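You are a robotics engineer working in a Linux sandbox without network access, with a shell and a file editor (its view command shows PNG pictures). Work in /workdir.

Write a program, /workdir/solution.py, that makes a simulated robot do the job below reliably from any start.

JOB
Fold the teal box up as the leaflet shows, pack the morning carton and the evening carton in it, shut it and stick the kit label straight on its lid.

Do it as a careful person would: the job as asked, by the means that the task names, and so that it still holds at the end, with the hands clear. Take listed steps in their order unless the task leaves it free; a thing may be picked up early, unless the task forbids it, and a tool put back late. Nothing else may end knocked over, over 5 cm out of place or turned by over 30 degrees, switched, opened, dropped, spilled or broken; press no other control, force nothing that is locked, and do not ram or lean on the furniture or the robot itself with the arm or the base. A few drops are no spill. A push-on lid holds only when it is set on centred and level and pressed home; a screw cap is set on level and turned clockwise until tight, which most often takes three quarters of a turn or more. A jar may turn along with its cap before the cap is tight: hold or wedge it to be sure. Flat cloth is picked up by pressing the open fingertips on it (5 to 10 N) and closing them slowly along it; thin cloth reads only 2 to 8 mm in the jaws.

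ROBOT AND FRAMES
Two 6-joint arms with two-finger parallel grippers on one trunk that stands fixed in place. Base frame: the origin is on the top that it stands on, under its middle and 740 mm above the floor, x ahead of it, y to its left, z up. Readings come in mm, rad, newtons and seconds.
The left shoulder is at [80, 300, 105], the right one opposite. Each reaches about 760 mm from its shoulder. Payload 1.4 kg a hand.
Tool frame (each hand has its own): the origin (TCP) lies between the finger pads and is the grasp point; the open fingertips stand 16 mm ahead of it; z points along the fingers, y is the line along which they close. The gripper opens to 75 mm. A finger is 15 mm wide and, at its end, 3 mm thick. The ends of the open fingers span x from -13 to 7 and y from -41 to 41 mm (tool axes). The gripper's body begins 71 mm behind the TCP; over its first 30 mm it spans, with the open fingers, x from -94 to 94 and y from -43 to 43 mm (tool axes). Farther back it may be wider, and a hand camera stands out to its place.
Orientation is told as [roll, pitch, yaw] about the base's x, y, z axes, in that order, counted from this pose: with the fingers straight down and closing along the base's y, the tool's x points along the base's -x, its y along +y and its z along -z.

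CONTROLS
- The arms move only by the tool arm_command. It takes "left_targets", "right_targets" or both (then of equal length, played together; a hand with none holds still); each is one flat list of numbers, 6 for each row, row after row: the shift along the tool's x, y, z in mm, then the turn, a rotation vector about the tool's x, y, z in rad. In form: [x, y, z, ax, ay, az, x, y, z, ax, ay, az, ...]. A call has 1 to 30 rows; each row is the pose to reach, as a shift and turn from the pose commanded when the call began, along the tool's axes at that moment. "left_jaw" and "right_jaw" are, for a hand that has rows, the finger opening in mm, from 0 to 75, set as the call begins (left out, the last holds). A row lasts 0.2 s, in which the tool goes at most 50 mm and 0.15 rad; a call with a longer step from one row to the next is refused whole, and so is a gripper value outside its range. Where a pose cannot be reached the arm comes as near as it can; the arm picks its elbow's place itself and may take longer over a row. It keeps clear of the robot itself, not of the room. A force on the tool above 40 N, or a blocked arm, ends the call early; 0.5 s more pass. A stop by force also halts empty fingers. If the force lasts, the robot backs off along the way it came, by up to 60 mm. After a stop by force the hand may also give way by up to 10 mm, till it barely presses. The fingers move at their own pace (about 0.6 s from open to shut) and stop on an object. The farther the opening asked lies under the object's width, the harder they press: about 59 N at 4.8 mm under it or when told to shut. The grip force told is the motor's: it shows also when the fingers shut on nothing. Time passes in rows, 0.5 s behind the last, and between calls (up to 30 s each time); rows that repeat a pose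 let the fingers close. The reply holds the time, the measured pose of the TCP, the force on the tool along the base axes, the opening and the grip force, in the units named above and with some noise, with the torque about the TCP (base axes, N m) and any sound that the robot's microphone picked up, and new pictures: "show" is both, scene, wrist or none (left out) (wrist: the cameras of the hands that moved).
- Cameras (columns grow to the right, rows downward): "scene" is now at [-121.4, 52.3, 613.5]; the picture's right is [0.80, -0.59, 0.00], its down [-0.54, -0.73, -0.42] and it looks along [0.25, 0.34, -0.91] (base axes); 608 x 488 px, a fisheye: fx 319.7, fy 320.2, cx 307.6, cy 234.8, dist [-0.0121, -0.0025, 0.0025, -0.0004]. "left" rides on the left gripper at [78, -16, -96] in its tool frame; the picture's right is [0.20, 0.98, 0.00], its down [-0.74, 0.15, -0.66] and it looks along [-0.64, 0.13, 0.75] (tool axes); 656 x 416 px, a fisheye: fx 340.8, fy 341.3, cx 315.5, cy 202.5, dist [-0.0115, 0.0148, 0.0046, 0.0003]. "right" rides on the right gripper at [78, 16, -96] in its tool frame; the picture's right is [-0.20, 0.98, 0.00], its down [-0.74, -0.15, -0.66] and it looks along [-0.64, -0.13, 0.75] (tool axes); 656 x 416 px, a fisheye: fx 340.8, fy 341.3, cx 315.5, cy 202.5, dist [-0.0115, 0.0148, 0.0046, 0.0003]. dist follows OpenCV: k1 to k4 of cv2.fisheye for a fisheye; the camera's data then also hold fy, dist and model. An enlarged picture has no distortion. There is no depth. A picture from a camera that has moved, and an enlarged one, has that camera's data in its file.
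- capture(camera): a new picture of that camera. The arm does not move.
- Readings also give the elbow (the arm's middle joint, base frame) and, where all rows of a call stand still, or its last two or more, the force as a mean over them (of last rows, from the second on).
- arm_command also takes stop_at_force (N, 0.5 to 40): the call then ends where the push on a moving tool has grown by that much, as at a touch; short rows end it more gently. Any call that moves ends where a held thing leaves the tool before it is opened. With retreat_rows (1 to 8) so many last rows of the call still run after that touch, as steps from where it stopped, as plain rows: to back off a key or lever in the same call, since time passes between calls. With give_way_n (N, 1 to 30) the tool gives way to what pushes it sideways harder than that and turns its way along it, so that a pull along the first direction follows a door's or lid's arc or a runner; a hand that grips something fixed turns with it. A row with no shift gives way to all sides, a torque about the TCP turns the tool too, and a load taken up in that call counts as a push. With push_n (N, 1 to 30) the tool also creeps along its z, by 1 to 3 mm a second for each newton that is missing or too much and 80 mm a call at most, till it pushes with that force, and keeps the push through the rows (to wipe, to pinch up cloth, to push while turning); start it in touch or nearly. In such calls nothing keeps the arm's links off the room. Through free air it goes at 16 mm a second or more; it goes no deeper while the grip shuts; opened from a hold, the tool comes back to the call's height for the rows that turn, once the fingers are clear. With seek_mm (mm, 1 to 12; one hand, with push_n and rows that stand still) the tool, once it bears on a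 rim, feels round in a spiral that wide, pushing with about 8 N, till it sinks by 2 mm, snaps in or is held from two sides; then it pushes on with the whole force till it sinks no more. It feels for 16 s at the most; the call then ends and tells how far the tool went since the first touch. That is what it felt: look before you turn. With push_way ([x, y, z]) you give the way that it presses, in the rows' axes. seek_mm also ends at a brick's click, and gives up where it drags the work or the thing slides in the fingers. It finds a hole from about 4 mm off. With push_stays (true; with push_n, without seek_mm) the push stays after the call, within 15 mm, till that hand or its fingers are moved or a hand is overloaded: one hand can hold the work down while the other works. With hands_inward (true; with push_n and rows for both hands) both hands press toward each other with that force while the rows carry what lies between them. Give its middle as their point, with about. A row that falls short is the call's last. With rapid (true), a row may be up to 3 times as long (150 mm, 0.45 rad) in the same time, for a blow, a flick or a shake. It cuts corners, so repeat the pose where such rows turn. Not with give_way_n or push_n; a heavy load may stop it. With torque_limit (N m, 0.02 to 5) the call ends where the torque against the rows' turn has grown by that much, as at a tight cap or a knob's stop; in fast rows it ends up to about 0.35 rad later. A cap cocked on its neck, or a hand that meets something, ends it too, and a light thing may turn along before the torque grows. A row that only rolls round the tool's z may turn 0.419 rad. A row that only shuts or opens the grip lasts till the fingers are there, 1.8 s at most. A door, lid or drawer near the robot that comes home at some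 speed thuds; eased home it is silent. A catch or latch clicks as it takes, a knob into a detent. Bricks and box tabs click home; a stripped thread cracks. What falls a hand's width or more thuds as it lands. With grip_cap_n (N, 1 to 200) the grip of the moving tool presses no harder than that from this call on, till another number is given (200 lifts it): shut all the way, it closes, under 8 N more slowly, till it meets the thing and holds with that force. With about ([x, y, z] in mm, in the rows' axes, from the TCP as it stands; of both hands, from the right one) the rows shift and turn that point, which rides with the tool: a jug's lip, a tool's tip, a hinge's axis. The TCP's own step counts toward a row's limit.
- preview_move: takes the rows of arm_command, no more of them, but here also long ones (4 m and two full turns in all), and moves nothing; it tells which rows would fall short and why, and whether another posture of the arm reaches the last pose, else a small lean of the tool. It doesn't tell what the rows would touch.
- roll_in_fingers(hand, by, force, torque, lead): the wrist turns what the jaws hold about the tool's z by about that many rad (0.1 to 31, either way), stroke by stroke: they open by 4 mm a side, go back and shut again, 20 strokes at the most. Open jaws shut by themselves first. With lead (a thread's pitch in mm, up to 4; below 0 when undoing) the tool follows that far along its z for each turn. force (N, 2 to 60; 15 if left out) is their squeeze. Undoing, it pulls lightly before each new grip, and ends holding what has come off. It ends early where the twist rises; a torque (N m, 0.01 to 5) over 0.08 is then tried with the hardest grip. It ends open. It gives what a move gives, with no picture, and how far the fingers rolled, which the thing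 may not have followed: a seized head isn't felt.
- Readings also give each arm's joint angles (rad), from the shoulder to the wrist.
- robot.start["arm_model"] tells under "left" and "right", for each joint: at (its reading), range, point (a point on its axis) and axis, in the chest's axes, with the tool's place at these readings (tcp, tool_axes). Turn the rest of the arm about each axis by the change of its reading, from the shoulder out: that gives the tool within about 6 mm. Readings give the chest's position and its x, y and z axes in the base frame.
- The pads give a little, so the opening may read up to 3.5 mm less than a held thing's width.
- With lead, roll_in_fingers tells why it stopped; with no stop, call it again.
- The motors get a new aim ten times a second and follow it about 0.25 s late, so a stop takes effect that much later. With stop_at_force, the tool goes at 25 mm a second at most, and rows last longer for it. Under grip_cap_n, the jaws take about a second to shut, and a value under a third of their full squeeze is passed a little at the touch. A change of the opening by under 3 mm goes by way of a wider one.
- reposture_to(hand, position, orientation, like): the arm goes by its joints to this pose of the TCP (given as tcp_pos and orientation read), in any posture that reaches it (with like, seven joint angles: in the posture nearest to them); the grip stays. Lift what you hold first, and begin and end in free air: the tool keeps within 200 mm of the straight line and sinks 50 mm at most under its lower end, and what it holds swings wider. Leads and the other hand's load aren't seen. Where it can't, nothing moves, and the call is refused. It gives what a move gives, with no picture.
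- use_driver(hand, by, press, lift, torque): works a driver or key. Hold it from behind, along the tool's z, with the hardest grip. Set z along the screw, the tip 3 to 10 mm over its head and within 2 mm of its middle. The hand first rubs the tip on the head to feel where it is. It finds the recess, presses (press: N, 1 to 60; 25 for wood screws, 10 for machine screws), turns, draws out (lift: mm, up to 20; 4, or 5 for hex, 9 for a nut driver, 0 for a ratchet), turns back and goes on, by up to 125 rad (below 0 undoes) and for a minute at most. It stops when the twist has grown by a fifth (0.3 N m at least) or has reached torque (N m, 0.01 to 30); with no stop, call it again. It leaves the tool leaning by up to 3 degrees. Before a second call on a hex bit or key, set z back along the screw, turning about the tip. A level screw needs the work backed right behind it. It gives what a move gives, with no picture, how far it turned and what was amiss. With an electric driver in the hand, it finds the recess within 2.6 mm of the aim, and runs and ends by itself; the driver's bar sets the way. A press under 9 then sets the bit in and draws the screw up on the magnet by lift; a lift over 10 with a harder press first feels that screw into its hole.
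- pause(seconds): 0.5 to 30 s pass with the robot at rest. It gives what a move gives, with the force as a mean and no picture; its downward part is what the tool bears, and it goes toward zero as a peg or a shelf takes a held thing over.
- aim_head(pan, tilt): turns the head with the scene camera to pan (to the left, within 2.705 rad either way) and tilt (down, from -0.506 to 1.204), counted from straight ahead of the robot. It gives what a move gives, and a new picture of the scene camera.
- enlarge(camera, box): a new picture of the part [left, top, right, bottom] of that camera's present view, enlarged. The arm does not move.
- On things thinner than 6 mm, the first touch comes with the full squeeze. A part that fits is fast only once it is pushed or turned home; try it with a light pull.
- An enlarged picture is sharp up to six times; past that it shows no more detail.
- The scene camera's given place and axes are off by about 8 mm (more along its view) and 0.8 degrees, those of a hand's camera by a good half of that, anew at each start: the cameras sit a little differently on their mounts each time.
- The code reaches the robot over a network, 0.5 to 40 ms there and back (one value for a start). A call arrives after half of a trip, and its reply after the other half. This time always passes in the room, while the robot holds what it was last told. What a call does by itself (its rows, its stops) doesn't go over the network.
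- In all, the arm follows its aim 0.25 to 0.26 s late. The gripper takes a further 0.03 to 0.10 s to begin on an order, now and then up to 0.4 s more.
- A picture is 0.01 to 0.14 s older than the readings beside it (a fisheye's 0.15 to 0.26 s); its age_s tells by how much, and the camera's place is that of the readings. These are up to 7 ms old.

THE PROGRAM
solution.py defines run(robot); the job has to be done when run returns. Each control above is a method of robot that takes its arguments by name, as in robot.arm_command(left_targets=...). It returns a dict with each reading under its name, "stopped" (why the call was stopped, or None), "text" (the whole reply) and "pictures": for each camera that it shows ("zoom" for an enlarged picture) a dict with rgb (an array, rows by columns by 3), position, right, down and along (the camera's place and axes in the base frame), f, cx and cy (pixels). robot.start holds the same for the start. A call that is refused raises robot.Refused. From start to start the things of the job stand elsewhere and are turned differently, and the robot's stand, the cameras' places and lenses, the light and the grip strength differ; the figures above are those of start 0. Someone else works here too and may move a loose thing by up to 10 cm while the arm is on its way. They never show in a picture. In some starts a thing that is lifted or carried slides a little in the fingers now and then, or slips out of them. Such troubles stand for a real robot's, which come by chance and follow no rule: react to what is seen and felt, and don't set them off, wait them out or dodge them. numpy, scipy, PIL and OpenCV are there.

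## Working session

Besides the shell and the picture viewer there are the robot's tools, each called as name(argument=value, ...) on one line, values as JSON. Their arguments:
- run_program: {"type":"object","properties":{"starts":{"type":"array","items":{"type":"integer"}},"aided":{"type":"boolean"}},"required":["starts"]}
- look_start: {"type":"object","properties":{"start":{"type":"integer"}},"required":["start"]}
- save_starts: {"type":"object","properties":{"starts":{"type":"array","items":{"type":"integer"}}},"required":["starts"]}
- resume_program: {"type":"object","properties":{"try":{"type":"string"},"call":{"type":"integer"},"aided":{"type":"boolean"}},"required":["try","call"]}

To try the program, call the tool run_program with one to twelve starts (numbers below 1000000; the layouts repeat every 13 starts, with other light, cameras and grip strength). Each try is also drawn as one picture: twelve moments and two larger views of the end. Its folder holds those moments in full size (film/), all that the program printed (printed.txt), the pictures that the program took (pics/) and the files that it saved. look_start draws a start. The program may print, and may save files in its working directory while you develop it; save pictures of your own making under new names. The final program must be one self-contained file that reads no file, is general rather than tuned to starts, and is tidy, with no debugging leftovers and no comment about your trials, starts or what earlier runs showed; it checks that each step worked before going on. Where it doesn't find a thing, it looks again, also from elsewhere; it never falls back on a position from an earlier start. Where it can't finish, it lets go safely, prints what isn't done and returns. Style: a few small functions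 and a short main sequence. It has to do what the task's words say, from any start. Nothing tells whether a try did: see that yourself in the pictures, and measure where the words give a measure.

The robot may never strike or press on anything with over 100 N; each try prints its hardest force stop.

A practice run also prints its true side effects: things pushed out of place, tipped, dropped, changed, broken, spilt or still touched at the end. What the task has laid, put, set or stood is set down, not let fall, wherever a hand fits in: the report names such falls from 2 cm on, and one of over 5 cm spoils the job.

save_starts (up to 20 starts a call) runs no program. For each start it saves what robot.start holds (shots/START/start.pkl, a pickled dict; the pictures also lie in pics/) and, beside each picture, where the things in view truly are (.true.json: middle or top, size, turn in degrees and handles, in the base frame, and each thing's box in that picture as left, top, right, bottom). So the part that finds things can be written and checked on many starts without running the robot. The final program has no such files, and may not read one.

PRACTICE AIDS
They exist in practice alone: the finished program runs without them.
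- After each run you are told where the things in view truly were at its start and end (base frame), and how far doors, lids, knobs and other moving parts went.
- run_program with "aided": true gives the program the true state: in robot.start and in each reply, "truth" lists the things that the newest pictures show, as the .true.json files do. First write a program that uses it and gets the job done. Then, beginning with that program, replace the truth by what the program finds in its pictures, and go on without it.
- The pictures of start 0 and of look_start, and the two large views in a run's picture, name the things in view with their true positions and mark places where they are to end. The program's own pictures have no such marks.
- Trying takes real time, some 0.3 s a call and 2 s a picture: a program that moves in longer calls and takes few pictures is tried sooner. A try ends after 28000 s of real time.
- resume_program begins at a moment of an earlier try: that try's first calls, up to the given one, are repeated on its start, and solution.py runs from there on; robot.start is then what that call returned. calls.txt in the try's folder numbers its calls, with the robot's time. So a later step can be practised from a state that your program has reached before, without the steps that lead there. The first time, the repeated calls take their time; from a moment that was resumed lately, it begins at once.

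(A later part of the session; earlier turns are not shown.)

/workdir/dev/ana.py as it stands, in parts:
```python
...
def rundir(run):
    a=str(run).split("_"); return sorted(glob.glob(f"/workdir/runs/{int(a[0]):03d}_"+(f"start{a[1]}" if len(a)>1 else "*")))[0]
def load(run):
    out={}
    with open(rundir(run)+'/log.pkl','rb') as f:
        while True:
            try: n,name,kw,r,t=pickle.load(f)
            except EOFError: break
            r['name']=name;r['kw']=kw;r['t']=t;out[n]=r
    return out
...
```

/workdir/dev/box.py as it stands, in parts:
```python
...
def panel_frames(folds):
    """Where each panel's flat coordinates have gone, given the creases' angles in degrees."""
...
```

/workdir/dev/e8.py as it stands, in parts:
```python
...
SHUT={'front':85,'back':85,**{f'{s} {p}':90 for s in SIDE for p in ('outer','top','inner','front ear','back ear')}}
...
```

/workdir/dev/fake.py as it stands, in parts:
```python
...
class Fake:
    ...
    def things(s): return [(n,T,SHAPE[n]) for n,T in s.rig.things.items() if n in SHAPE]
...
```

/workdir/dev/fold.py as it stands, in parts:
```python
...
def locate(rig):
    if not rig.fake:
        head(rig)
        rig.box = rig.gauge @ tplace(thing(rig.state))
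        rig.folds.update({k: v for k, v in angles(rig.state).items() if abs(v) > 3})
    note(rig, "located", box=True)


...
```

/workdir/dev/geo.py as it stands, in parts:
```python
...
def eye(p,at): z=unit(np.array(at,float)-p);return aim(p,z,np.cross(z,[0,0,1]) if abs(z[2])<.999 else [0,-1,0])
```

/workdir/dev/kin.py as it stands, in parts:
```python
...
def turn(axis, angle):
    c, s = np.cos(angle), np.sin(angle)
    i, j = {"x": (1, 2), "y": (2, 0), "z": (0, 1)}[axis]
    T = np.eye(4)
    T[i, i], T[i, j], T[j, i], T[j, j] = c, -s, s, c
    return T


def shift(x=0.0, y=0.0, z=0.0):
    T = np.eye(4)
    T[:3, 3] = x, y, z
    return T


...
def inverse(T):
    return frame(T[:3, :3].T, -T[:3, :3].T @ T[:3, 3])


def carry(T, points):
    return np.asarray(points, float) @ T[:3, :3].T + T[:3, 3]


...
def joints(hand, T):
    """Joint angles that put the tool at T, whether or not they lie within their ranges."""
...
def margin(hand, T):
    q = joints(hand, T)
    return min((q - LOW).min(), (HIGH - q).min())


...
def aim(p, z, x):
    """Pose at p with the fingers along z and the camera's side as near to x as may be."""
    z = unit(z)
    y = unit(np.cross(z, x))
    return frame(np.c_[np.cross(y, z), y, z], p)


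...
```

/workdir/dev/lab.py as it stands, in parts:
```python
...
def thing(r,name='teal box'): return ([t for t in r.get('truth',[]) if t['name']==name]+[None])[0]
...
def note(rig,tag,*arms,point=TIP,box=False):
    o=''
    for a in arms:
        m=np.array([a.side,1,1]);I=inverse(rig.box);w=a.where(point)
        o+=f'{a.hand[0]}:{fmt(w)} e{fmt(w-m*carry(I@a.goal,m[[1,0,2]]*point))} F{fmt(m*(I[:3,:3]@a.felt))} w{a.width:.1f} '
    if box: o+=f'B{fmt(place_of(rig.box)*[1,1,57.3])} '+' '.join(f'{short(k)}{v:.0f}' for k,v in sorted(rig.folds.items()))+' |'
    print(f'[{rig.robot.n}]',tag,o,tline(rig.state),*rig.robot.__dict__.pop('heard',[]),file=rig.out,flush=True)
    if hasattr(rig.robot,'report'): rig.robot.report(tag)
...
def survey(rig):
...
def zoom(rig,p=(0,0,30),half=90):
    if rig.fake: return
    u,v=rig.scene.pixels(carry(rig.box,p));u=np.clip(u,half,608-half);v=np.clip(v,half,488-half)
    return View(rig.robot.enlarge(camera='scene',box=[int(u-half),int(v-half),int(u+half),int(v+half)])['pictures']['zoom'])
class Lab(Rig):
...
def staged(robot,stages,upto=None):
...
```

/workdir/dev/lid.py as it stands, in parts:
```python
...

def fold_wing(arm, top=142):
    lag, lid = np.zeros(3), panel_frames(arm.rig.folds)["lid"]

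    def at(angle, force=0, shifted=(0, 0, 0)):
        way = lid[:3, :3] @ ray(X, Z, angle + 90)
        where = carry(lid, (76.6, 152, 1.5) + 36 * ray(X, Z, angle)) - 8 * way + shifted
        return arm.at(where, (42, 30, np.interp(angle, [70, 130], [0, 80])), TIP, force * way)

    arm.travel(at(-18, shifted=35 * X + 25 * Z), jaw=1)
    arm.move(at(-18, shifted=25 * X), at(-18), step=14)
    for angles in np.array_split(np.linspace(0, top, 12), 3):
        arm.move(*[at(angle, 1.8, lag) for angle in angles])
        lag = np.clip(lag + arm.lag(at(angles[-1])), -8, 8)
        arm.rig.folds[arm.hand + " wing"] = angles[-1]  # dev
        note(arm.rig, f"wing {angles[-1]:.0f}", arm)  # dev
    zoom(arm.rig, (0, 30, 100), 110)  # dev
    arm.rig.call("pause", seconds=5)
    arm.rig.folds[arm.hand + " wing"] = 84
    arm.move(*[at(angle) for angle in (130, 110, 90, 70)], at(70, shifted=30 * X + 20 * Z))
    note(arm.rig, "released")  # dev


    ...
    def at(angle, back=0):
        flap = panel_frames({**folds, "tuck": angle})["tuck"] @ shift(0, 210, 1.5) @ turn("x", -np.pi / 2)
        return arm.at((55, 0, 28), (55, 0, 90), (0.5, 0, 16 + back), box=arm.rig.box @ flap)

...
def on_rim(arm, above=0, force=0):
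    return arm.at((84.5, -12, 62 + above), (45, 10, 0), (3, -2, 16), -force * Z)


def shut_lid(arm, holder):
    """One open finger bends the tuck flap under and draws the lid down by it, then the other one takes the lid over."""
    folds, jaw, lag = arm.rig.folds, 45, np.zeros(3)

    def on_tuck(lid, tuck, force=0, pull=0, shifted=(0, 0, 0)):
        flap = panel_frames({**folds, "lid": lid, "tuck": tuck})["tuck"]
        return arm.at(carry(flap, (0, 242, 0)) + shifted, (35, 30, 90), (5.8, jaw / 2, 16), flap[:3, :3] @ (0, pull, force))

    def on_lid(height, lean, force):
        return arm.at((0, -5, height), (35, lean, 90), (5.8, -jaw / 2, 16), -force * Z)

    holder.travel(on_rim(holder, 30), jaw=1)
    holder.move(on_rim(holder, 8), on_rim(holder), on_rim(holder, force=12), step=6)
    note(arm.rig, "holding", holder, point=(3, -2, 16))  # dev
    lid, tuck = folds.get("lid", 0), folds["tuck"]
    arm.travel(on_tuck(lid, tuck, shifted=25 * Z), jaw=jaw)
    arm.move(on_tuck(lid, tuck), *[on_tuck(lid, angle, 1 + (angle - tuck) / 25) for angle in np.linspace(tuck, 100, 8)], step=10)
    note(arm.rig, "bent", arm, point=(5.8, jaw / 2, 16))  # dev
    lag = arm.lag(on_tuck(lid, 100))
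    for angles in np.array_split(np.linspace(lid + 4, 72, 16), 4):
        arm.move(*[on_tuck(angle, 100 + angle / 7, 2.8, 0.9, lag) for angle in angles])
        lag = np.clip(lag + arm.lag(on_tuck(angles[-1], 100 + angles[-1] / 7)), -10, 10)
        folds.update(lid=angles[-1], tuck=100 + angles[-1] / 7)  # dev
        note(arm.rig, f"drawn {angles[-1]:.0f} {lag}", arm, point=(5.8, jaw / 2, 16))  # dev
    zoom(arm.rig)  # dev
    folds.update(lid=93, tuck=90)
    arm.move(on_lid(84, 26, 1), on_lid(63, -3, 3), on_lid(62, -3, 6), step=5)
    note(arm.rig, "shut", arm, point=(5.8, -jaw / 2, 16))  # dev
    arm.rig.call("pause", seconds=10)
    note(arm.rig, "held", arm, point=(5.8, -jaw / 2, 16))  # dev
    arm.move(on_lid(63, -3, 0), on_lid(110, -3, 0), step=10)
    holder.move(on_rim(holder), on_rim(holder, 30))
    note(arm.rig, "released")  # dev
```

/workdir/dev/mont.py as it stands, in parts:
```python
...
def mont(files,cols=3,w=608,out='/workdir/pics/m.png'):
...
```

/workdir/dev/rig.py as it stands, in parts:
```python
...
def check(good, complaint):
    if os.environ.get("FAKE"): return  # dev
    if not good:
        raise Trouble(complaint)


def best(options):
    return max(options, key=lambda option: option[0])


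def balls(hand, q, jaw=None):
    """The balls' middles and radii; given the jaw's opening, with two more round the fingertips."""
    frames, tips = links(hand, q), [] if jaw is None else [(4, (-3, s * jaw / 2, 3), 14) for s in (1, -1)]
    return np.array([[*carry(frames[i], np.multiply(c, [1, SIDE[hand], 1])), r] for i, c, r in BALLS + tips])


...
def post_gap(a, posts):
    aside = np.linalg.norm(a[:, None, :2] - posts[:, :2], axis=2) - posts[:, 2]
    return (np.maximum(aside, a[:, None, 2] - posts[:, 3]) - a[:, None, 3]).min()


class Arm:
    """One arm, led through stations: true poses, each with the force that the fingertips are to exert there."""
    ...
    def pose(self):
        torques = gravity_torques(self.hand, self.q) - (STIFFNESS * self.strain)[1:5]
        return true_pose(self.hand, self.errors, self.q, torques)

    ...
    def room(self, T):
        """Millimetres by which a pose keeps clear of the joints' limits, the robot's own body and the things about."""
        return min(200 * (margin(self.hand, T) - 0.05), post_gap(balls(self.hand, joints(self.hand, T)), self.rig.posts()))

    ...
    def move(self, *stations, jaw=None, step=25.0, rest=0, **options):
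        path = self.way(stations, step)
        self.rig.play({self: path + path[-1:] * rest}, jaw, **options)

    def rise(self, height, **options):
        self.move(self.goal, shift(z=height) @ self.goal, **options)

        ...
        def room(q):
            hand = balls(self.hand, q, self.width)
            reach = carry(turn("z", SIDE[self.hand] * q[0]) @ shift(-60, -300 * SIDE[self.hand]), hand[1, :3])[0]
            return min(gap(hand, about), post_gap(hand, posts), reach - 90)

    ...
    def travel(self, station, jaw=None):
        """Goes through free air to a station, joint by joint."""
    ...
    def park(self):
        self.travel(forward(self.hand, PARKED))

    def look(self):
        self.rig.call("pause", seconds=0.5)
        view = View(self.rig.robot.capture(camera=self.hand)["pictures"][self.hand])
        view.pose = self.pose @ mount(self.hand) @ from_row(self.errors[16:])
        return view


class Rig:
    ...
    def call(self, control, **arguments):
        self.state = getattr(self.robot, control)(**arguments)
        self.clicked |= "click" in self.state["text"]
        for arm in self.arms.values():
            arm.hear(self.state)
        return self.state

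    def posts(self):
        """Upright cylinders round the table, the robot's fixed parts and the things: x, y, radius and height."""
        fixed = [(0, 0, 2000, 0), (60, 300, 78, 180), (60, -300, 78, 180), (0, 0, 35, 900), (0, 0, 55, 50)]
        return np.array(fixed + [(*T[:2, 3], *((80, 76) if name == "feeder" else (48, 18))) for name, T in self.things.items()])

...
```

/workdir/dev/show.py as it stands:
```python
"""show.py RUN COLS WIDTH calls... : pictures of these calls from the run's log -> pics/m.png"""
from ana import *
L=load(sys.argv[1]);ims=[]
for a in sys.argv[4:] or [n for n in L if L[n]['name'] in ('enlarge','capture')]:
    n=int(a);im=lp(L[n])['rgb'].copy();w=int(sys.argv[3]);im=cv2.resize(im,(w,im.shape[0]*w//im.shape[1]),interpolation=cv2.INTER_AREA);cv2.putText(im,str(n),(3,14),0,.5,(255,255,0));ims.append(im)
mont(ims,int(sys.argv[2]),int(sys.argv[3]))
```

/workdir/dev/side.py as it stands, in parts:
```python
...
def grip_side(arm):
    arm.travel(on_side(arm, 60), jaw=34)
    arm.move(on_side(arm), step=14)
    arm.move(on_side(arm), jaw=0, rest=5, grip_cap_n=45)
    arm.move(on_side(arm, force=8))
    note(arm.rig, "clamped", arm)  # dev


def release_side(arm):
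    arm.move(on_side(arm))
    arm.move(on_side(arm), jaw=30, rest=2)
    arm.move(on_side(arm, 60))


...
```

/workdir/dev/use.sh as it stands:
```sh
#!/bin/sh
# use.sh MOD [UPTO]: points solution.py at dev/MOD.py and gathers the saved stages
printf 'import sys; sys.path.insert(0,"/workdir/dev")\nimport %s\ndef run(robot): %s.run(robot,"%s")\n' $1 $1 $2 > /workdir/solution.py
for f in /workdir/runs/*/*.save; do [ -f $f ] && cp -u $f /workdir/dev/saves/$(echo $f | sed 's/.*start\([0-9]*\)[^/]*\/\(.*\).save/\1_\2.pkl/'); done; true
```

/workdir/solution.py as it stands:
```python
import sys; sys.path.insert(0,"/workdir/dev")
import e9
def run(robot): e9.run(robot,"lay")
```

View /workdir/pics/m.png

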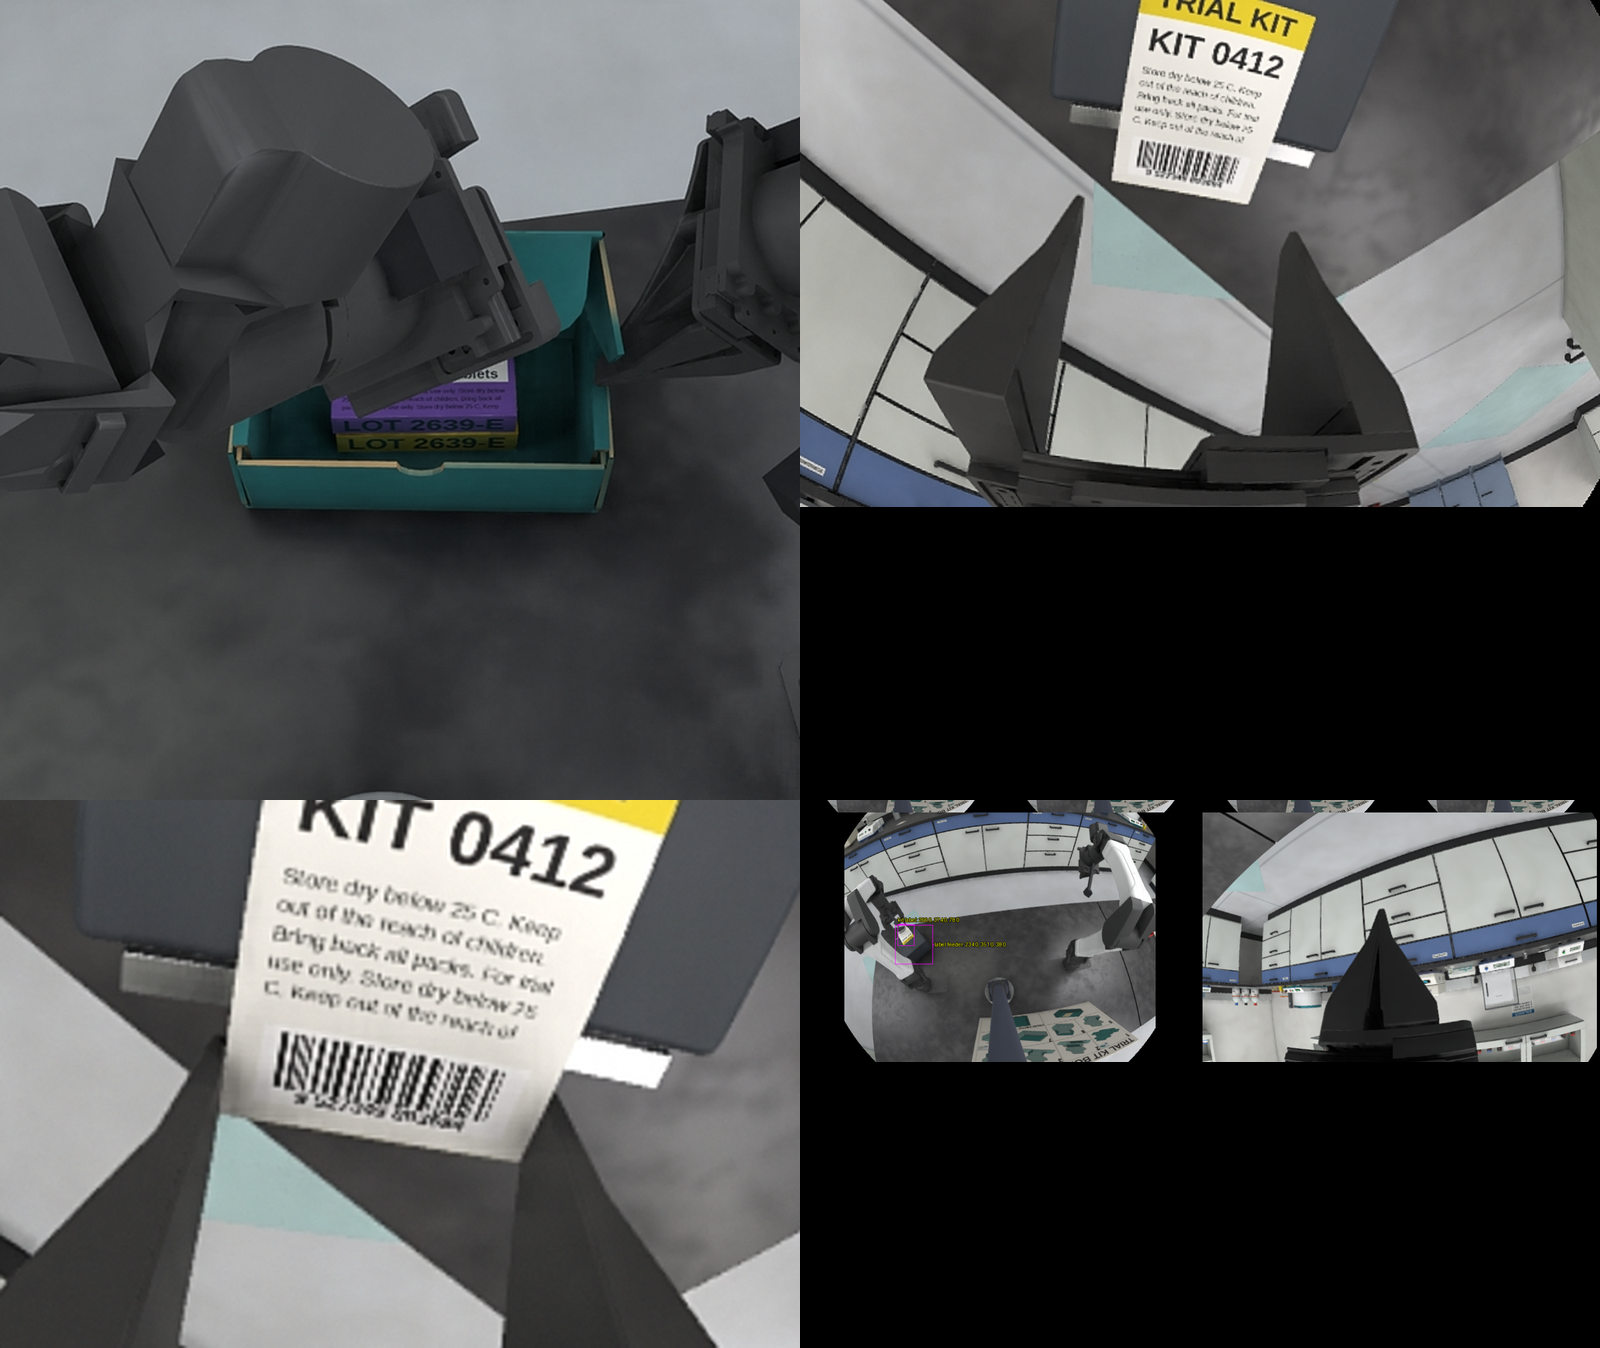

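```bash
cd /workdir/dev; python3 - <<'EOF'
from ana import *
L=load(55)
for n in range(430,435):
    r=L[n];print(n,r['name'],r.get('clock'),r.get('left_tcp_pos'),r.get('left_gripper_width'),r.get('left_gripper_force'),r.get('left_force'),[t for t in r['truth'] if t['name']=='kit label'])
im=Image.open(rundir(55)+'/film.png').convert('RGB');print(im.size)
import glob
f=sorted(glob.glob(rundir(55)+'/film/*'))[-1];im=np.array(Image.open(f).convert('RGB'))
mont([im[140:230,100:200]],1,700)
EOF
```

```text
430 arm_command 1009.8 [291.5, 393.1, 87.2] 74.5 0.1 [-1.6, -0.9, 0.6] [{'name': 'kit label', 'centre': [266.0, 375.0, 75.0], 'size': [60.0, 85.0, 0.0], 'yaw': 127.0, 'tilt': 0, 'foot_top_z': [74.0, 76.0]}]
431 arm_command 1013.5 [292.9, 392.2, 86.5] 60.2 5.7 [0.4, -1.0, 2.2] [{'name': 'kit label', 'centre': [266.0, 375.0, 75.0], 'size': [60.0, 85.0, 0.0], 'yaw': 127.0, 'tilt': 0, 'foot_top_z': [74.0, 76.0]}]
432 pause 1014.5 [292.9, 392.2, 86.5] 60.2 5.6 [0.0, -0.9, 2.1] [{'name': 'kit label', 'centre': [266.0, 375.0, 75.0], 'size': [60.0, 85.0, 0.0], 'yaw': 127.0, 'tilt': 0, 'foot_top_z': [74.0, 76.0]}]
433 capture None None None None None [{'name': 'kit label', 'centre': [266.0, 375.0, 75.0], 'size': [60.0, 85.0, 0.0], 'yaw': 127.0, 'tilt': 0, 'foot_top_z': [74.0, 76.0]}]
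434 arm_command 1015.7 [292.7, 393.7, 93.9] 50.3 0.0 [-1.4, 1.3, -1.0] [{'name': 'kit label', 'centre': [266.0, 374.0, 78.0], 'size': [60.0, 85.0, 0.0], 'yaw': 127.0, 'tilt': 3, 'foot_top_z': [65.0, 92.0]}]
(1280, 1000)
```

View /workdir/pics/m.png

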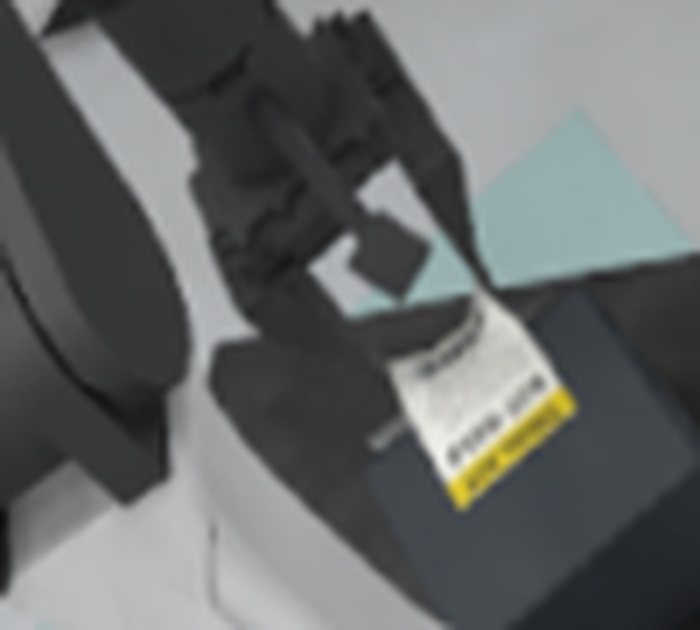

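```bash
cd /workdir
cd dev; cat > t10.py <<'EOF'
from fake import *
from pack import *
from lab import *
import rig as R
R.Arm.park=lambda a:0
print('max tilt from vertical by azimuth -90..90 step 15 (two camera sides)')
for no in range(13):
    os.chdir(f'/tmp/fake_start{no}')
    rig=Lab(Fake(no));survey(rig);Lb=rig.things.pop('feeder')@shift(y=-40,z=75)
    for arm in rig.arms.values():
      o=''
      for c in (1,-1):
        for az in range(-90,91,15):
            ok=[t for t in range(20,91,5) if min(arm.room(Lb@shift(np.clip(az/3,-18,18),-32)@turn('z',np.radians(az))@turn('x',np.radians(t))@aim([0,0,0],-Z,c*X)@shift(z=-b)) for b in (16,40))>3]
            o+=f'{max(ok):3d}' if ok else '  .'
        o+=' |'
      if o.count('.')<26: print(f'{no:2d} {arm.hand[0]}',o)
EOF
python3 t10.py
```

```text
max tilt from vertical by azimuth -90..90 step 15 (two camera sides)
 0 l   .  . 20 30 25  .  .  .  .  .  .  .  . |  . 25 30 30 25 20 20 60 40 30 20  .  . |
 1 l   .  .  .  .  .  .  .  . 20 30 45 60 75 |  .  .  .  .  .  .  .  .  .  .  .  .  . |
 1 r  85 85 90  .  .  .  .  .  .  .  .  .  . | 90 90 90  .  .  .  .  .  .  .  .  .  . |
 2 l   .  .  .  .  . 20 25 35 50 25 25 35 35 |  .  .  .  .  .  .  .  .  .  .  .  . 20 |
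 2 r  85  .  .  .  .  .  .  .  .  .  .  .  . | 90 80  .  .  .  .  .  .  .  .  .  .  . |
 3 l   .  .  .  .  .  .  .  .  .  .  .  .  . | 20  .  . 50 35 25 20  .  .  .  .  .  . |
 4 r   .  .  . 25 25 20  .  .  .  .  .  .  . |  .  .  . 20 30 35 35 25 30 45 30 25  . |
 5 l   .  .  .  .  .  .  .  .  .  .  .  .  . | 20 20 60 45 30 20  .  .  .  .  .  .  . |
 6 r   .  .  .  . 25 25  .  .  .  .  .  .  . |  .  .  .  . 20 25 35 30 20  . 40 30 20 |
 7 l   .  .  .  .  .  .  .  .  .  .  .  .  . | 80 65 45 30 20  .  .  .  .  .  .  .  . |
 7 r  90  .  .  .  .  .  .  .  .  .  .  .  . |  .  .  .  .  .  .  .  .  .  .  .  .  . |
 8 l   .  .  .  .  .  .  .  .  . 25 45 65 80 |  .  .  .  .  .  .  .  .  .  .  .  .  . |
 8 r  80 85 85  .  .  .  .  .  .  .  .  .  . | 85 85 90 80  .  .  .  .  .  .  .  .  . |
 9 l   .  .  .  .  .  .  .  .  .  .  . 20 35 | 35 20  .  .  .  .  .  .  .  .  .  .  . |
 9 r  80 80 80 85 85  .  .  .  .  .  .  .  . | 80 80 85 85 90 80  .  .  .  .  .  .  . |
10 l   .  .  .  .  .  .  .  .  .  . 25 35 55 | 20  .  .  .  .  .  .  .  .  .  .  .  . |
11 r   . 25 25 20  .  .  .  .  .  .  .  .  . |  . 20 25 30 35 30 25 50 35 25 20  .  . |
12 l   .  .  .  .  .  .  .  .  .  .  .  .  . | 75 55 40 25  .  .  .  .  .  .  .  .  . |
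```

```bash
cd /workdir/dev; python3 - <<'EOF'
from fake import *
from pack import *
from lab import *
import rig as R
R.Arm.park=lambda a:0
for no,h,az in ((4,'left',-90),(10,'right',-90),(3,'right',-90),(10,'left',90),(10,'left',-90)):
    os.chdir(f'/tmp/fake_start{no}')
    rig=Lab(Fake(no));survey(rig);Lb=rig.things.pop('feeder')@shift(y=-40,z=75);arm=rig.arms[h]
    for c in (1,-1):
      for t in (50,80):
        T=Lb@shift(np.clip(az/3,-18,18),-32)@turn('z',np.radians(az))@turn('x',np.radians(t))@aim([0,0,0],-Z,c*X)@shift(z=-16)
        q=joints(h,T);b=balls(h,q);print(no,h,az,c,t,q*57.3,round(arm.room(T)),[round(post_gap(b,p[None])) for p in rig.posts()])
EOF
```

```text
4 left -90 1 50 [70.1 75.5 13.8 43.3 71.9 74.1] -82 [70, 98, -36, 69, 66, 96, 96]
4 left -90 1 80 [ 68.4  65.6  59.8 -24.3  64.8  85.3] -22 [37, 87, -22, 76, 98, 130, 130]
4 left -90 -1 50 [  78.1   73.8   15.7   41.6   77.9 -100.4] -75 [77, 97, -24, 31, 70, 102, 102]
4 left -90 -1 80 [ 77.   57.9  75.6 -33.1  73.2 -93.1] -25 [37, 74, -25, 41, 95, 154, 154]
10 right -90 1 50 [  61.7   74.7   13.8   65.    45.9 -144.4] -102 [60, 87, 98, 109, 89, 253, 144]
10 right -90 1 80 [  58.3   81.2   24.    10.7   23.4 -114. ] -46 [37, 127, 103, 126, 106, 249, 136]
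10 right -90 -1 50 [58.7 76.5 13.8 65.9 44.6 31.8] -82 [43, 107, 99, 123, 103, 248, 136]
10 right -90 -1 80 [55.6 86.4 13.8 18.8 21.  62.7] -82 [32, 133, 105, 140, 120, 245, 129]
3 right -90 1 50 [ 83.7  76.1  13.8  40.2  86.7 -92.8] -82 [66, -63, 99, 4, 62, 94, 94]
3 right -90 1 80 [ 83.4  70.5  50.3 -20.7  85.5 -90.8] -53 [37, -53, 93, 7, 78, 114, 114]
3 right -90 -1 50 [75.8 76.4 13.8 40.5 80.6 82.1] -82 [63, -46, 99, 42, 61, 93, 93]
3 right -90 -1 80 [ 74.9  76.   38.9 -14.7  77.1  87.7] -50 [37, -50, 99, 46, 63, 95, 95]
10 left 90 1 50 [-55.1  16.2 110.2  74.   43.3 -27. ] 39 [77, 60, 545, 301, 281, 728, 610]
10 left 90 1 80 [-62.   41.5 103.9 102.   26.8 -69.6] -59 [5, 36, 621, 381, 361, 800, 679]
10 left 90 -1 50 [-62.3   1.2 128.6  77.2  46.2 143.6] -100 [77, 58, 490, 241, 232, 680, 568]
10 left 90 -1 80 [-71.   31.4 125.4  95.7  35.3 104.4] -37 [4, 58, 601, 355, 335, 785, 668]
10 left -90 1 50 [  11.3   21.4  106.6   93.7  120.7 -119.8] -30 [77, 74, 455, 237, 223, 611, 473]
10 left -90 1 80 [ 15.9  46.   98.8 112.7 126.4 -97.5] -96 [2, 48, 446, 260, 240, 584, 445]
10 left -90 -1 50 [  0.8  33.1  87.8  95.3 127.2  50.4] -35 [77, 55, 487, 278, 258, 629, 496]
10 left -90 -1 80 [  5.5  56.5  77.1 121.8 136.6  79.3] -128 [3, 71, 484, 300, 280, 615, 482]
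```

```bash
cd /workdir/dev; python3 - <<'EOF'
s=open('lid.py').read()
s=s.replace("def fold_wing(arm, top=142):\n    lag, lid = np.zeros(3), panel_frames(arm.rig.folds)[\"lid\"]","def fold_wing(arm, top=156):\n    lag, lid, start = np.zeros(3), panel_frames(arm.rig.folds)[\"lid\"], arm.rig.folds.get(arm.hand + \" wing\", 0)")
s=s.replace("(76.6, 152, 1.5) + 36 *","(76.6, 154, 1.5) + 39 *").replace("at(-18","at(start - 18").replace("np.linspace(0, top, 12)","np.linspace(start, top, 12)").replace("at(angle, 1.8, lag)","at(angle, 2.1, lag)").replace('" wing"] = 84','" wing"] = 90')
a=s.index("def shut_lid")
s=s[:a]+'''def shut_lid(arm, holder):
    """One open finger bends the tuck flap under and draws the lid down by it, then the other one takes the lid over."""
    folds, lag = arm.rig.folds, np.zeros(3)
    front, rear = (5.8, 22.5, 16), (5.8, -22.5, 16)

    def on_tuck(back, lid, tuck, force=0, pull=0, shifted=(0, 0, 0)):
        flap = panel_frames({"back": back, "lid": lid, "tuck": tuck})["tuck"]
        return arm.at(carry(flap, (0, 248, 0)) + shifted, (35, 30, 90), front, flap[:3, :3] @ (0, pull, force))

    def on_lid(height, lean, force):
        return arm.at((0, -8, height), (35, lean, 90), rear, -force * Z)

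    holder.travel(on_rim(holder, 30), jaw=1)
    holder.move(on_rim(holder, 8), on_rim(holder), on_rim(holder, force=12), step=6)
    note(arm.rig, "holding", holder, point=(3, -2, 16))  # dev
    start = [folds["back"], folds.get("lid", 0), folds["tuck"], 0.5, 0]
    bent = [90, start[1] + 8, 105, 2.6, 0.8]
    arm.travel(on_tuck(*start[:3], shifted=25 * Z), jaw=45)
    folds.update(back=90, lid=bent[1], tuck=105)  # dev
    arm.move(*[on_tuck(*state) for state in np.linspace(start, bent, 10)], step=10)
    note(arm.rig, "bent", arm, point=front)  # dev
    lag = arm.lag(on_tuck(*bent))
    for states in np.array_split(np.linspace(bent, [90, 70, 114, 2.4, 1], 16), 4):
        folds.update(lid=states[-1, 1], tuck=states[-1, 2])  # dev
        arm.move(*[on_tuck(*state, lag) for state in states])
        behind = arm.lag(on_tuck(*states[-1]))
        lag = np.clip(lag + behind, -10, 10)
        note(arm.rig, f"drawn {states[-1, 1]:.0f} {behind}", arm, point=front)  # dev
        check(np.linalg.norm(behind) < 16, "the lid sticks")
    zoom(arm.rig)  # dev
    folds.update(lid=90, tuck=90)
    arm.move(on_lid(84, 26, 1), on_lid(63, -3, 3), on_lid(62, -3, 5), step=5)
    note(arm.rig, "shut", arm, point=rear)  # dev
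    arm.rig.call("pause", seconds=10)
    note(arm.rig, "held", arm, point=rear)  # dev
    arm.move(on_lid(63, -3, 0), on_lid(110, -3, 0), step=10)
    holder.move(on_rim(holder), on_rim(holder, 30))
    note(arm.rig, "released")  # dev
'''
open('lid.py','w').write(s)
EOF
cat > label.py <<'EOF'
from lid import *

FINGER_EDGE = np.array([(6, 2, 16), (-5, 2, 16), (-17, 4, 3), (-30, 7, -11), (-50, 15, -32), (6, 7, -11), (6, 15, -32)])


def scoop(label, azimuth, tilt, camera):
    """Poses by which the lower finger gets under the label's overhang and lifts it, and the pose that pinches it."""
    spot = label @ shift(np.clip(20 * azimuth, -15, 15), -27 - 5 * abs(np.sin(azimuth)), 1) @ turn("z", azimuth)
    hand = turn("x", tilt) @ aim([0, 0, 16], -Z, camera * X)
    low = -3 - 15 / np.tan(tilt)
    return [spot @ shift(0, y, z) @ hand @ shift(y=-camera * jaw / 2)
            for y, z, jaw in ((-28, 30, 50), (-28, low, 50), (0, low, 50), (0, 0, 50), (0, 0, 14), (0, 0, 0))]


def feeder_gap(label, spheres):
    beyond = np.abs(carry(inverse(label), spheres[:, :3]) - [0, 38, -50]) - [60, 61, 50]
    return (np.linalg.norm(np.maximum(beyond, 0), axis=1) + np.minimum(beyond.max(1), 0) - spheres[:, 3]).min()


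def label_grasp(rig, label):
    options = []
    for arm, azimuth, tilt, camera in itertools.product(rig.arms.values(), np.radians(np.arange(-90, 91, 10)),
                                                        np.radians(np.arange(30, 76, 5)), (1, -1)):
        poses = scoop(label, azimuth, tilt, camera)
        if min(margin(arm.hand, T) for T in poses) > 0.05:
            finger = np.pad(carry(poses[2], (FINGER_EDGE + 25 * Y) * [1, camera, 1]), [(0, 0), (0, 1)])
            room = min(min(arm.room(T), feeder_gap(label, balls(arm.hand, joints(arm.hand, T))[1:])) for T in poses)
            options.append((min(room, 8) + 4 * min(feeder_gap(label, finger), 2) + 20 * tilt, arm, poses, azimuth, tilt, camera))
    note(rig, f"grasp {best(options)[0]:.0f} {np.degrees(best(options)[3:5])} {best(options)[5]}")  # dev
    return best(options)[1:3]


def take_label(rig, label):
    feeder = rig.things.pop("feeder")
    arm, poses = label_grasp(rig, label)
    rig.things["feeder"] = feeder
    arm.travel(poses[0], jaw=50)
    arm.move(*poses[1:4], step=6)
    note(rig, "scooped", arm)  # dev
    if not rig.fake: arm.look()  # dev
    arm.move(poses[4], jaw=14, step=7, rest=1, grip_cap_n=200)
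    arm.move(poses[5], jaw=0, rest=3)
    note(rig, "pinched", arm)  # dev
    if not rig.fake: arm.look()  # dev
    arm.move(shift(*label[:3, :3] @ [0, 22, 65]) @ poses[5], step=4)
    note(rig, "peeled", arm)  # dev
    return arm
EOF
cat > e9.py <<'EOF'
from e8 import *
from label import *
def shut(rig):
    arm,holder=rig.arms['left'],rig.arms['right']
    if rig.fake: rig.folds.update(SHUT,tuck=57);rig.folds.update({'left wing':83,'right wing':77});grip_side(holder)
    fold_wing(arm);arm.park();release_side(holder);holder.park();grip_side(arm);fold_wing(holder);holder.park();release_side(arm);locate(rig)
    try: shut_lid(arm,holder)
    except Trouble as e:
        print(e,file=rig.out);arm.move(shift(*rig.box[:3,:3]@[0,-50,10])@arm.pose,shift(*rig.box[:3,:3]@[0,-60,60])@arm.pose);holder.rise(30)
    holder.park();arm.park();locate(rig);zoom(rig)
def wz(rig,p,half=45): zoom(rig,carry(inverse(rig.box),p),half)
def label(rig):
    Lb=getattr(rig,'gauge',np.eye(4))@rig.things['feeder']@shift(y=-40,z=75)
    arm=take_label(rig,Lb)
    def see():
        if not rig.fake: print(thing(rig.state,'kit label'),carry(arm.pose,TIP),file=rig.out);arm.look();wz(rig,arm.pose[:3,3],60)
    see()
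    for out in (40,75):
        arm.travel(arm.at((30,-35,160),(out,0,0)));note(rig,'shown',arm);see()
def run(robot,upto=None): staged(robot,[('shut',shut),('label',label),('lay',0)],upto)
EOF
BOX=1 AT='(249,-58,-100.6)' TF=e9:shut,label DRAW='wing 156,scooped,shown' python3 fake.py tf 10 | cut -c1-200; grep grasp /tmp/fake_start10/out.txt
```

```text
10 [8] clamped: Rf+/right inner -4.5, Rf-/right outer -4.1, Rf+/right top -3, Rf-/right top -2.6, Rf+/right front ear -0.9, Rf-/right front ear -0.9, Rf+/tuck -0.3
10 [11] wing 103: Lf-/left wing -2.6
10 [12] wing 129: Lf+/left wing -5.1, Lf-/left wing -0.4, Lf+/tuck 0.1
10 [13] wing 156: Lf+/tuck -12, Lf+/left wing -3.7, Lf-/left wing -2.5
10 [15] released: Lf+/left wing -7.5, Lf-/left wing -2.5, Lf+/tuck 0.2
10 [24] clamped: Rf+/right inner -4.5, Lf-/left inner -4.5, Rf-/right outer -4.1, Lf+/left outer -4.1, Rf+/right top -3, Lf-/left top -3, Rf-/right top -2.6
10 [27] wing 99: Rf+/right wing -3.3
10 [28] wing 127: Rf-/right wing -6.5, Rf+/right wing -1, Rf-/tuck 0
10 [29] wing 156: Rf-/tuck -12, Rf-/right wing -4.9, Rf+/right wing -3.7
10 [31] released: Rf-/right wing -7.5, Rf+/right wing -2.5, Rf-/tuck 0.2
10 [35] located: Lf-/left inner -4.5, Lf+/left outer -4.1, Lf-/left top -3, Lf+/left top -2.6, Lf+/left front ear -0.9, Lf-/left front ear -0.9, Lf-/front 0.1
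10 [52] scooped: Lf+1/feeder 6.9, Lf+0/feeder 7
10 [54] pinched: Lf+0/feeder 7.2, Lf-0/feeder 7.3
10 [55] peeled: LIMIT left J4 0.06, Lf+0/feeder 6.9, Lf-0/feeder 7.5
10 calls 57 time 151 box [249.  -58.   -1.8]
[50] grasp 30 [90. 40.] 1  
```

```bash
cd /workdir/dev; sed -i 's/(42, 30, np.interp(angle, \[70, 130\], \[0, 80\])), TIP/(52, 35, np.interp(angle, [70, 130], [0, 80])), TIP/' lid.py; BOX=1 AT='(249,-58,-100.6)' TF=e9:shut DRAW='wing 156' python3 fake.py tf 10 | cut -c1-200 | grep -v -e clamped -e located
```

```text
10 [11] wing 103: Lf-/left wing 1.4
10 [12] wing 129: Lf+/left wing -1.9, Lf-/left wing 1.5
10 [13] wing 156: Lf+/tuck -5.3, Lf+/left wing 0.3, Lf-/left wing 1.1
10 [15] released: Lf+/left wing -6.2, Lf-/left wing -1.7
10 [27] wing 99: Rf+/right wing 0.9
10 [28] wing 127: Rf-/right wing -3.5, Rf+/right wing 0.7
10 [29] wing 156: Rf-/tuck -5.2, Rf-/right wing -1, Rf+/right wing -0.6
10 [31] released: Rf-/right wing -6.2, Rf+/right wing -1.7
10 calls 50 time 132 box [249.  -58.   -1.8]
```

```bash
cd /workdir; sed -i 's/(76.6, 154, 1.5) + 39 \* ray(X, Z, angle)) - 8 \* way/(76.6, 151, 1.5) + 38 * ray(X, Z, angle)) - 6 * way/' dev/lid.py; sh dev/use.sh e9 lay
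```

```text
(no output)
```

resume_program(try="052_start10", call=406, aided=true)

```text
start 10: the program ran to its end; ended at 1080 s after 63 calls; force stops 0; side effects: tk label is still touched; picture: runs/056_start10/film.png
truly, at the start (base frame, mm): teal box middle [262.0, -20.0, 2.0], turned 93.0 degrees; morning carton middle [205.0, -449.0, 9.0], turned 78.0 degrees; teal box inside top [258.0, -20.0, 3.0], turned 93.0 degrees; evening carton middle [261.0, -321.0, 9.0], turned 141.0 degrees; kit label middle [266.0, 375.0, 75.0], turned 127.0 degrees; label feeder middle [234.0, 351.0, 38.0], turned 127.0 degrees; teal box left inner wall middle [273.0, -202.0, 2.0], turned to -0.0 degrees (shut 90.0, open 0.0); teal box left wall top middle [271.0, -170.0, 2.0], turned to -0.0 degrees (shut 90.0, open 0.0); teal box left front ear middle [348.0, -122.0, 2.0], turned to -0.0 degrees (shut 90.0, open 0.0); teal box right inner wall middle [251.0, 163.0, 2.0], turned to -0.0 degrees (shut 90.0, open 0.0); teal box left outer wall middle [269.0, -138.0, 2.0], turned to -0.0 degrees (shut 90.0, open 0.0); teal box right front ear middle [335.0, 92.0, 2.0], turned to -0.0 degrees (shut 90.0, open 0.0); teal box right wall top middle [253.0, 131.0, 2.0], turned to -0.0 degrees (shut 90.0, open 0.0); teal box right outer wall middle [255.0, 98.0, 2.0], turned to -0.0 degrees (shut 90.0, open 0.0); teal box left back ear middle [189.0, -132.0, 2.0], turned to 0.0 degrees (shut 90.0, open 0.0); teal box front wall middle [342.0, -15.0, 2.0], turned to 0.0 degrees (shut 90.0, open 0.0)
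truly, at the end (base frame, mm): teal box middle [228.0, -83.0, 2.0], turned -94.0 degrees; morning carton middle [231.0, -83.0, 12.0], turned -93.0 degrees; teal box inside top [232.0, -83.0, 3.0], turned -94.0 degrees; evening carton middle [233.0, -82.0, 29.0], turned -93.0 degrees; kit label middle [196.0, -5.0, 157.0], turned -100.0 degrees; teal box left lid wing middle [253.0, -2.0, 105.0], turned to 75.0 degrees (shut 90.0, open 0.0); teal box tuck flap middle [231.0, -83.0, 158.0], turned to 77.0 degrees (shut 90.0, open 0.0); teal box left wall top middle [234.0, 2.0, 61.0], turned to 90.2 degrees (shut 90.0, open 0.0); teal box lid middle [267.0, -86.0, 109.0], turned to 10.9 degrees (shut 90.0, open 0.0); teal box left inner wall middle [234.0, -1.0, 32.0], turned to 89.1 degrees (shut 90.0, open 0.0); teal box left outer wall middle [235.0, 6.0, 31.0], turned to 89.5 degrees (shut 90.0, open 0.0); teal box left front ear middle [202.0, 5.0, 32.0], turned to 89.4 degrees (shut 90.0, open 0.0); teal box front wall middle [173.0, -78.0, 31.0], turned to 83.9 degrees (shut 90.0, open 0.0); teal box back wall middle [278.0, -86.0, 31.0], turned to 91.3 degrees (shut 90.0, open 0.0); teal box right lid wing middle [240.0, -162.0, 105.0], turned to 87.5 degrees (shut 90.0, open 0.0); teal box right wall top middle [221.0, -168.0, 60.0], turned to 91.3 degrees (shut 90.0, open 0.0)
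truly, parts that move: teal box left inner wall turns from 90 (shut) to 0 (open) degrees: -0 at the start, -0 to 89.1 on the way, 89.1 at the end; teal box left wall top turns from 90 (shut) to 0 (open) degrees: -0 at the start, -0 to 91.9 on the way, 90.2 at the end; teal box left front ear turns from 90 (shut) to 0 (open) degrees: -0 at the start, -0 to 89.4 on the way, 89.4 at the end; teal box right inner wall turns from 90 (shut) to 0 (open) degrees: -0 at the start, -0 to 88 on the way, 88 at the end; teal box left outer wall turns from 90 (shut) to 0 (open) degrees: -0 at the start, -0 to 89.6 on the way, 89.5 at the end; teal box right front ear turns from 90 (shut) to 0 (open) degrees: -0 at the start, -0 to 89.5 on the way, 89.4 at the end; teal box right wall top turns from 90 (shut) to 0 (open) degrees: -0 at the start, -0 to 91.3 on the way, 91.3 at the end; teal box right outer wall turns from 90 (shut) to 0 (open) degrees: -0 at the start, -0 to 89.8 on the way, 89.5 at the end
```

```bash
cd /workdir; cat runs/056*/out.txt | sed 's/ [lr][BF]E[0-9]*//g; s/ [lr][IO][0-9]*//g'; cd dev; python3 show.py 56 4 450 2>/dev/null
```

```text
=== call 406 t=950.2 next: shut
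[409] wing 104 l:(70.8 18.2 106.6) e(-2.7 -0.9 3.5) F(-3.5 2.3 -2.7) w0.0  box[248,-55,2]-100/0 B87 F84 lT92 lW106 rW77 tuck57
[410] wing 130 l:(58.9 30.2 103.5) e(-0.7 5.2 3.8) F(-0.4 -0.5 0.5) w0.0  box[248,-55,2]-100/0 B87 F84 lT92 lW133 rW77 tuck57
[411] wing 156 l:(47.4 39.3 100.9) e(3.5 6.7 3.2) F(-0.5 -0.2 0.1) w0.0  box[248,-55,2]-100/0 B87 F84 lT92 lW153 lid-3 rW77 tuck56
[414] released  box[248,-55,2]-100/0 B86 F84 lT92 lW90 rW77 tuck56
[423] clamped l:(85.5 -2.2 28.1) e(0.5 2.8 2.1) F(0.2 0.3 -8.6) w8.8  box[248,-54,2]-100/0 B86 F84 lT92 lW90 rW77 tuck56
[426] wing 99 r:(74.7 20.1 104.8) e(-2.2 1.1 1.7) F(0.4 -1.0 1.4) w0.1  box[248,-54,2]-100/0 B86 F84 lT92 lW90 rW96 tuck56
[427] wing 127 r:(58.7 28.8 105.3) e(-1.0 5.6 4.7) F(0.3 -1.5 1.2) w0.1  box[248,-54,2]-100/0 B86 F84 lT92 lW90 rW128 tuck56
[428] wing 156 r:(46.1 36.3 99.2) e(1.8 4.1 2.3) F(-1.3 1.0 -0.3) w0.1  box[248,-54,2]-99/0 B86 F84 lT92 lW90 rW149 tuck56
[431] released  box[249,-54,2]-99/0 B86 F84 lT92 lW90 rT91 rW88
[436] located B(250.4 -57.0 -99.6) B86 F84 lT92 lW90 rT91 rW88 tuck56 | box[249,-54,2]-99/0 B86 F84 lW90 rT91 rW88 tuck56
[438] holding r:(82.0 -14.0 63.5) e(-2.5 -2.0 1.5) F(0.0 -0.2 -11.6) w0.1  box[249,-54,2]-99/0 B86 F84 lW90 rT91 rW88 tuck56
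[441] bent l:(0.1 2.1 145.4) e(0.1 -0.0 -0.2) F(-0.1 0.4 -2.4) w44.2  box[249,-54,2]-99/0 B84 F84 lW73 lid10 rT91 rW88 tuck104
[442] drawn 20 [ 0.1 -6.  -4.6] l:(0.3 -8.3 137.3) e(0.6 6.0 5.1) F(-0.8 0.6 -3.3) w44.2  box[249,-54,2]-99/0 B87 F84 lW73 lid13 rT91 rW88 tuck107
[443] drawn 37 [  4.1 -17.9 -20.1] l:(-1.6 -14.7 134.0) e(-1.5 22.0 29.2) F(-2.0 0.0 -5.5) w44.8  box[249,-54,2]-99/0 B89 F84 lW73 lid14 rT91 rW88 tuck108
the lid sticks
[448] located B(250.4 -57.0 -99.6) B91 F84 lT90 lW73 lid37 rT91 rW88 tuck61 | box[249,-54,2]-99/0 B91 lT90 lW73 rT91 rW88 tuck61
=== call 449 t=1053.2 next: label
[449] grasp 31 [90. 45.] 1  box[249,-54,2]-99/0 B91 lT90 lW73 rT91 rW88 tuck61
[451] scooped l:(447.2 -26.2 92.5) e(-0.0 0.4 -1.2) F(0.5 -0.5 0.9) w49.8  box[249,-54,2]-99/0 B91 lT90 rT91 rW88 tuck61
[455] pinched l:(457.0 -35.2 79.7) e(-2.5 4.0 3.7) F(1.0 -1.4 0.4) w0.0  box[249,-54,2]-99/0 B91 lT90 rT91 rW88 tuck61
[458] peeled l:(446.7 -52.4 138.7) e(-0.0 0.4 -0.6) F(0.2 -0.3 0.4) w0.0  box[249,-54,2]-99/0 B91 lT90 lW73 rT91 rW88 tuck61
{'name': 'kit label', 'centre': [245.0, 372.0, 126.0], 'size': [60.0, 85.0, 0.0], 'yaw': 125.0, 'tilt': 49, 'foot_top_z': [102.0, 150.0]} [273.2 392.2 138.7]
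[462] shown l:(30.5 -36.3 154.8) e(0.5 -1.3 -5.2) F(1.3 0.0 1.3) w0.0  box[243,-70,2]-98/0 B91 F84 lT90 lW75 lid2 rT91 rW88 tuck61
{'name': 'kit label', 'centre': [185.0, -22.0, 146.0], 'size': [60.0, 85.0, 0.0], 'yaw': 78.0, 'tilt': 44, 'foot_top_z': [124.0, 168.0]} [219.7 -20.8 154.8]
[466] shown l:(32.5 -31.0 164.8) e(2.5 4.0 4.8) F(-3.9 -0.9 -1.3) w0.0  box[228,-82,2]-94/0 B91 F84 lT90 lW75 lid11 rT91 rW88 tuck77
{'name': 'kit label', 'centre': [196.0, -5.0, 157.0], 'size': [60.0, 85.0, 0.0], 'yaw': -100.0, 'tilt': 153, 'foot_top_z': [140.0, 174.0]} [225.3 -19.8 164.8]
=== call 469 t=1080.2 next: lay
```

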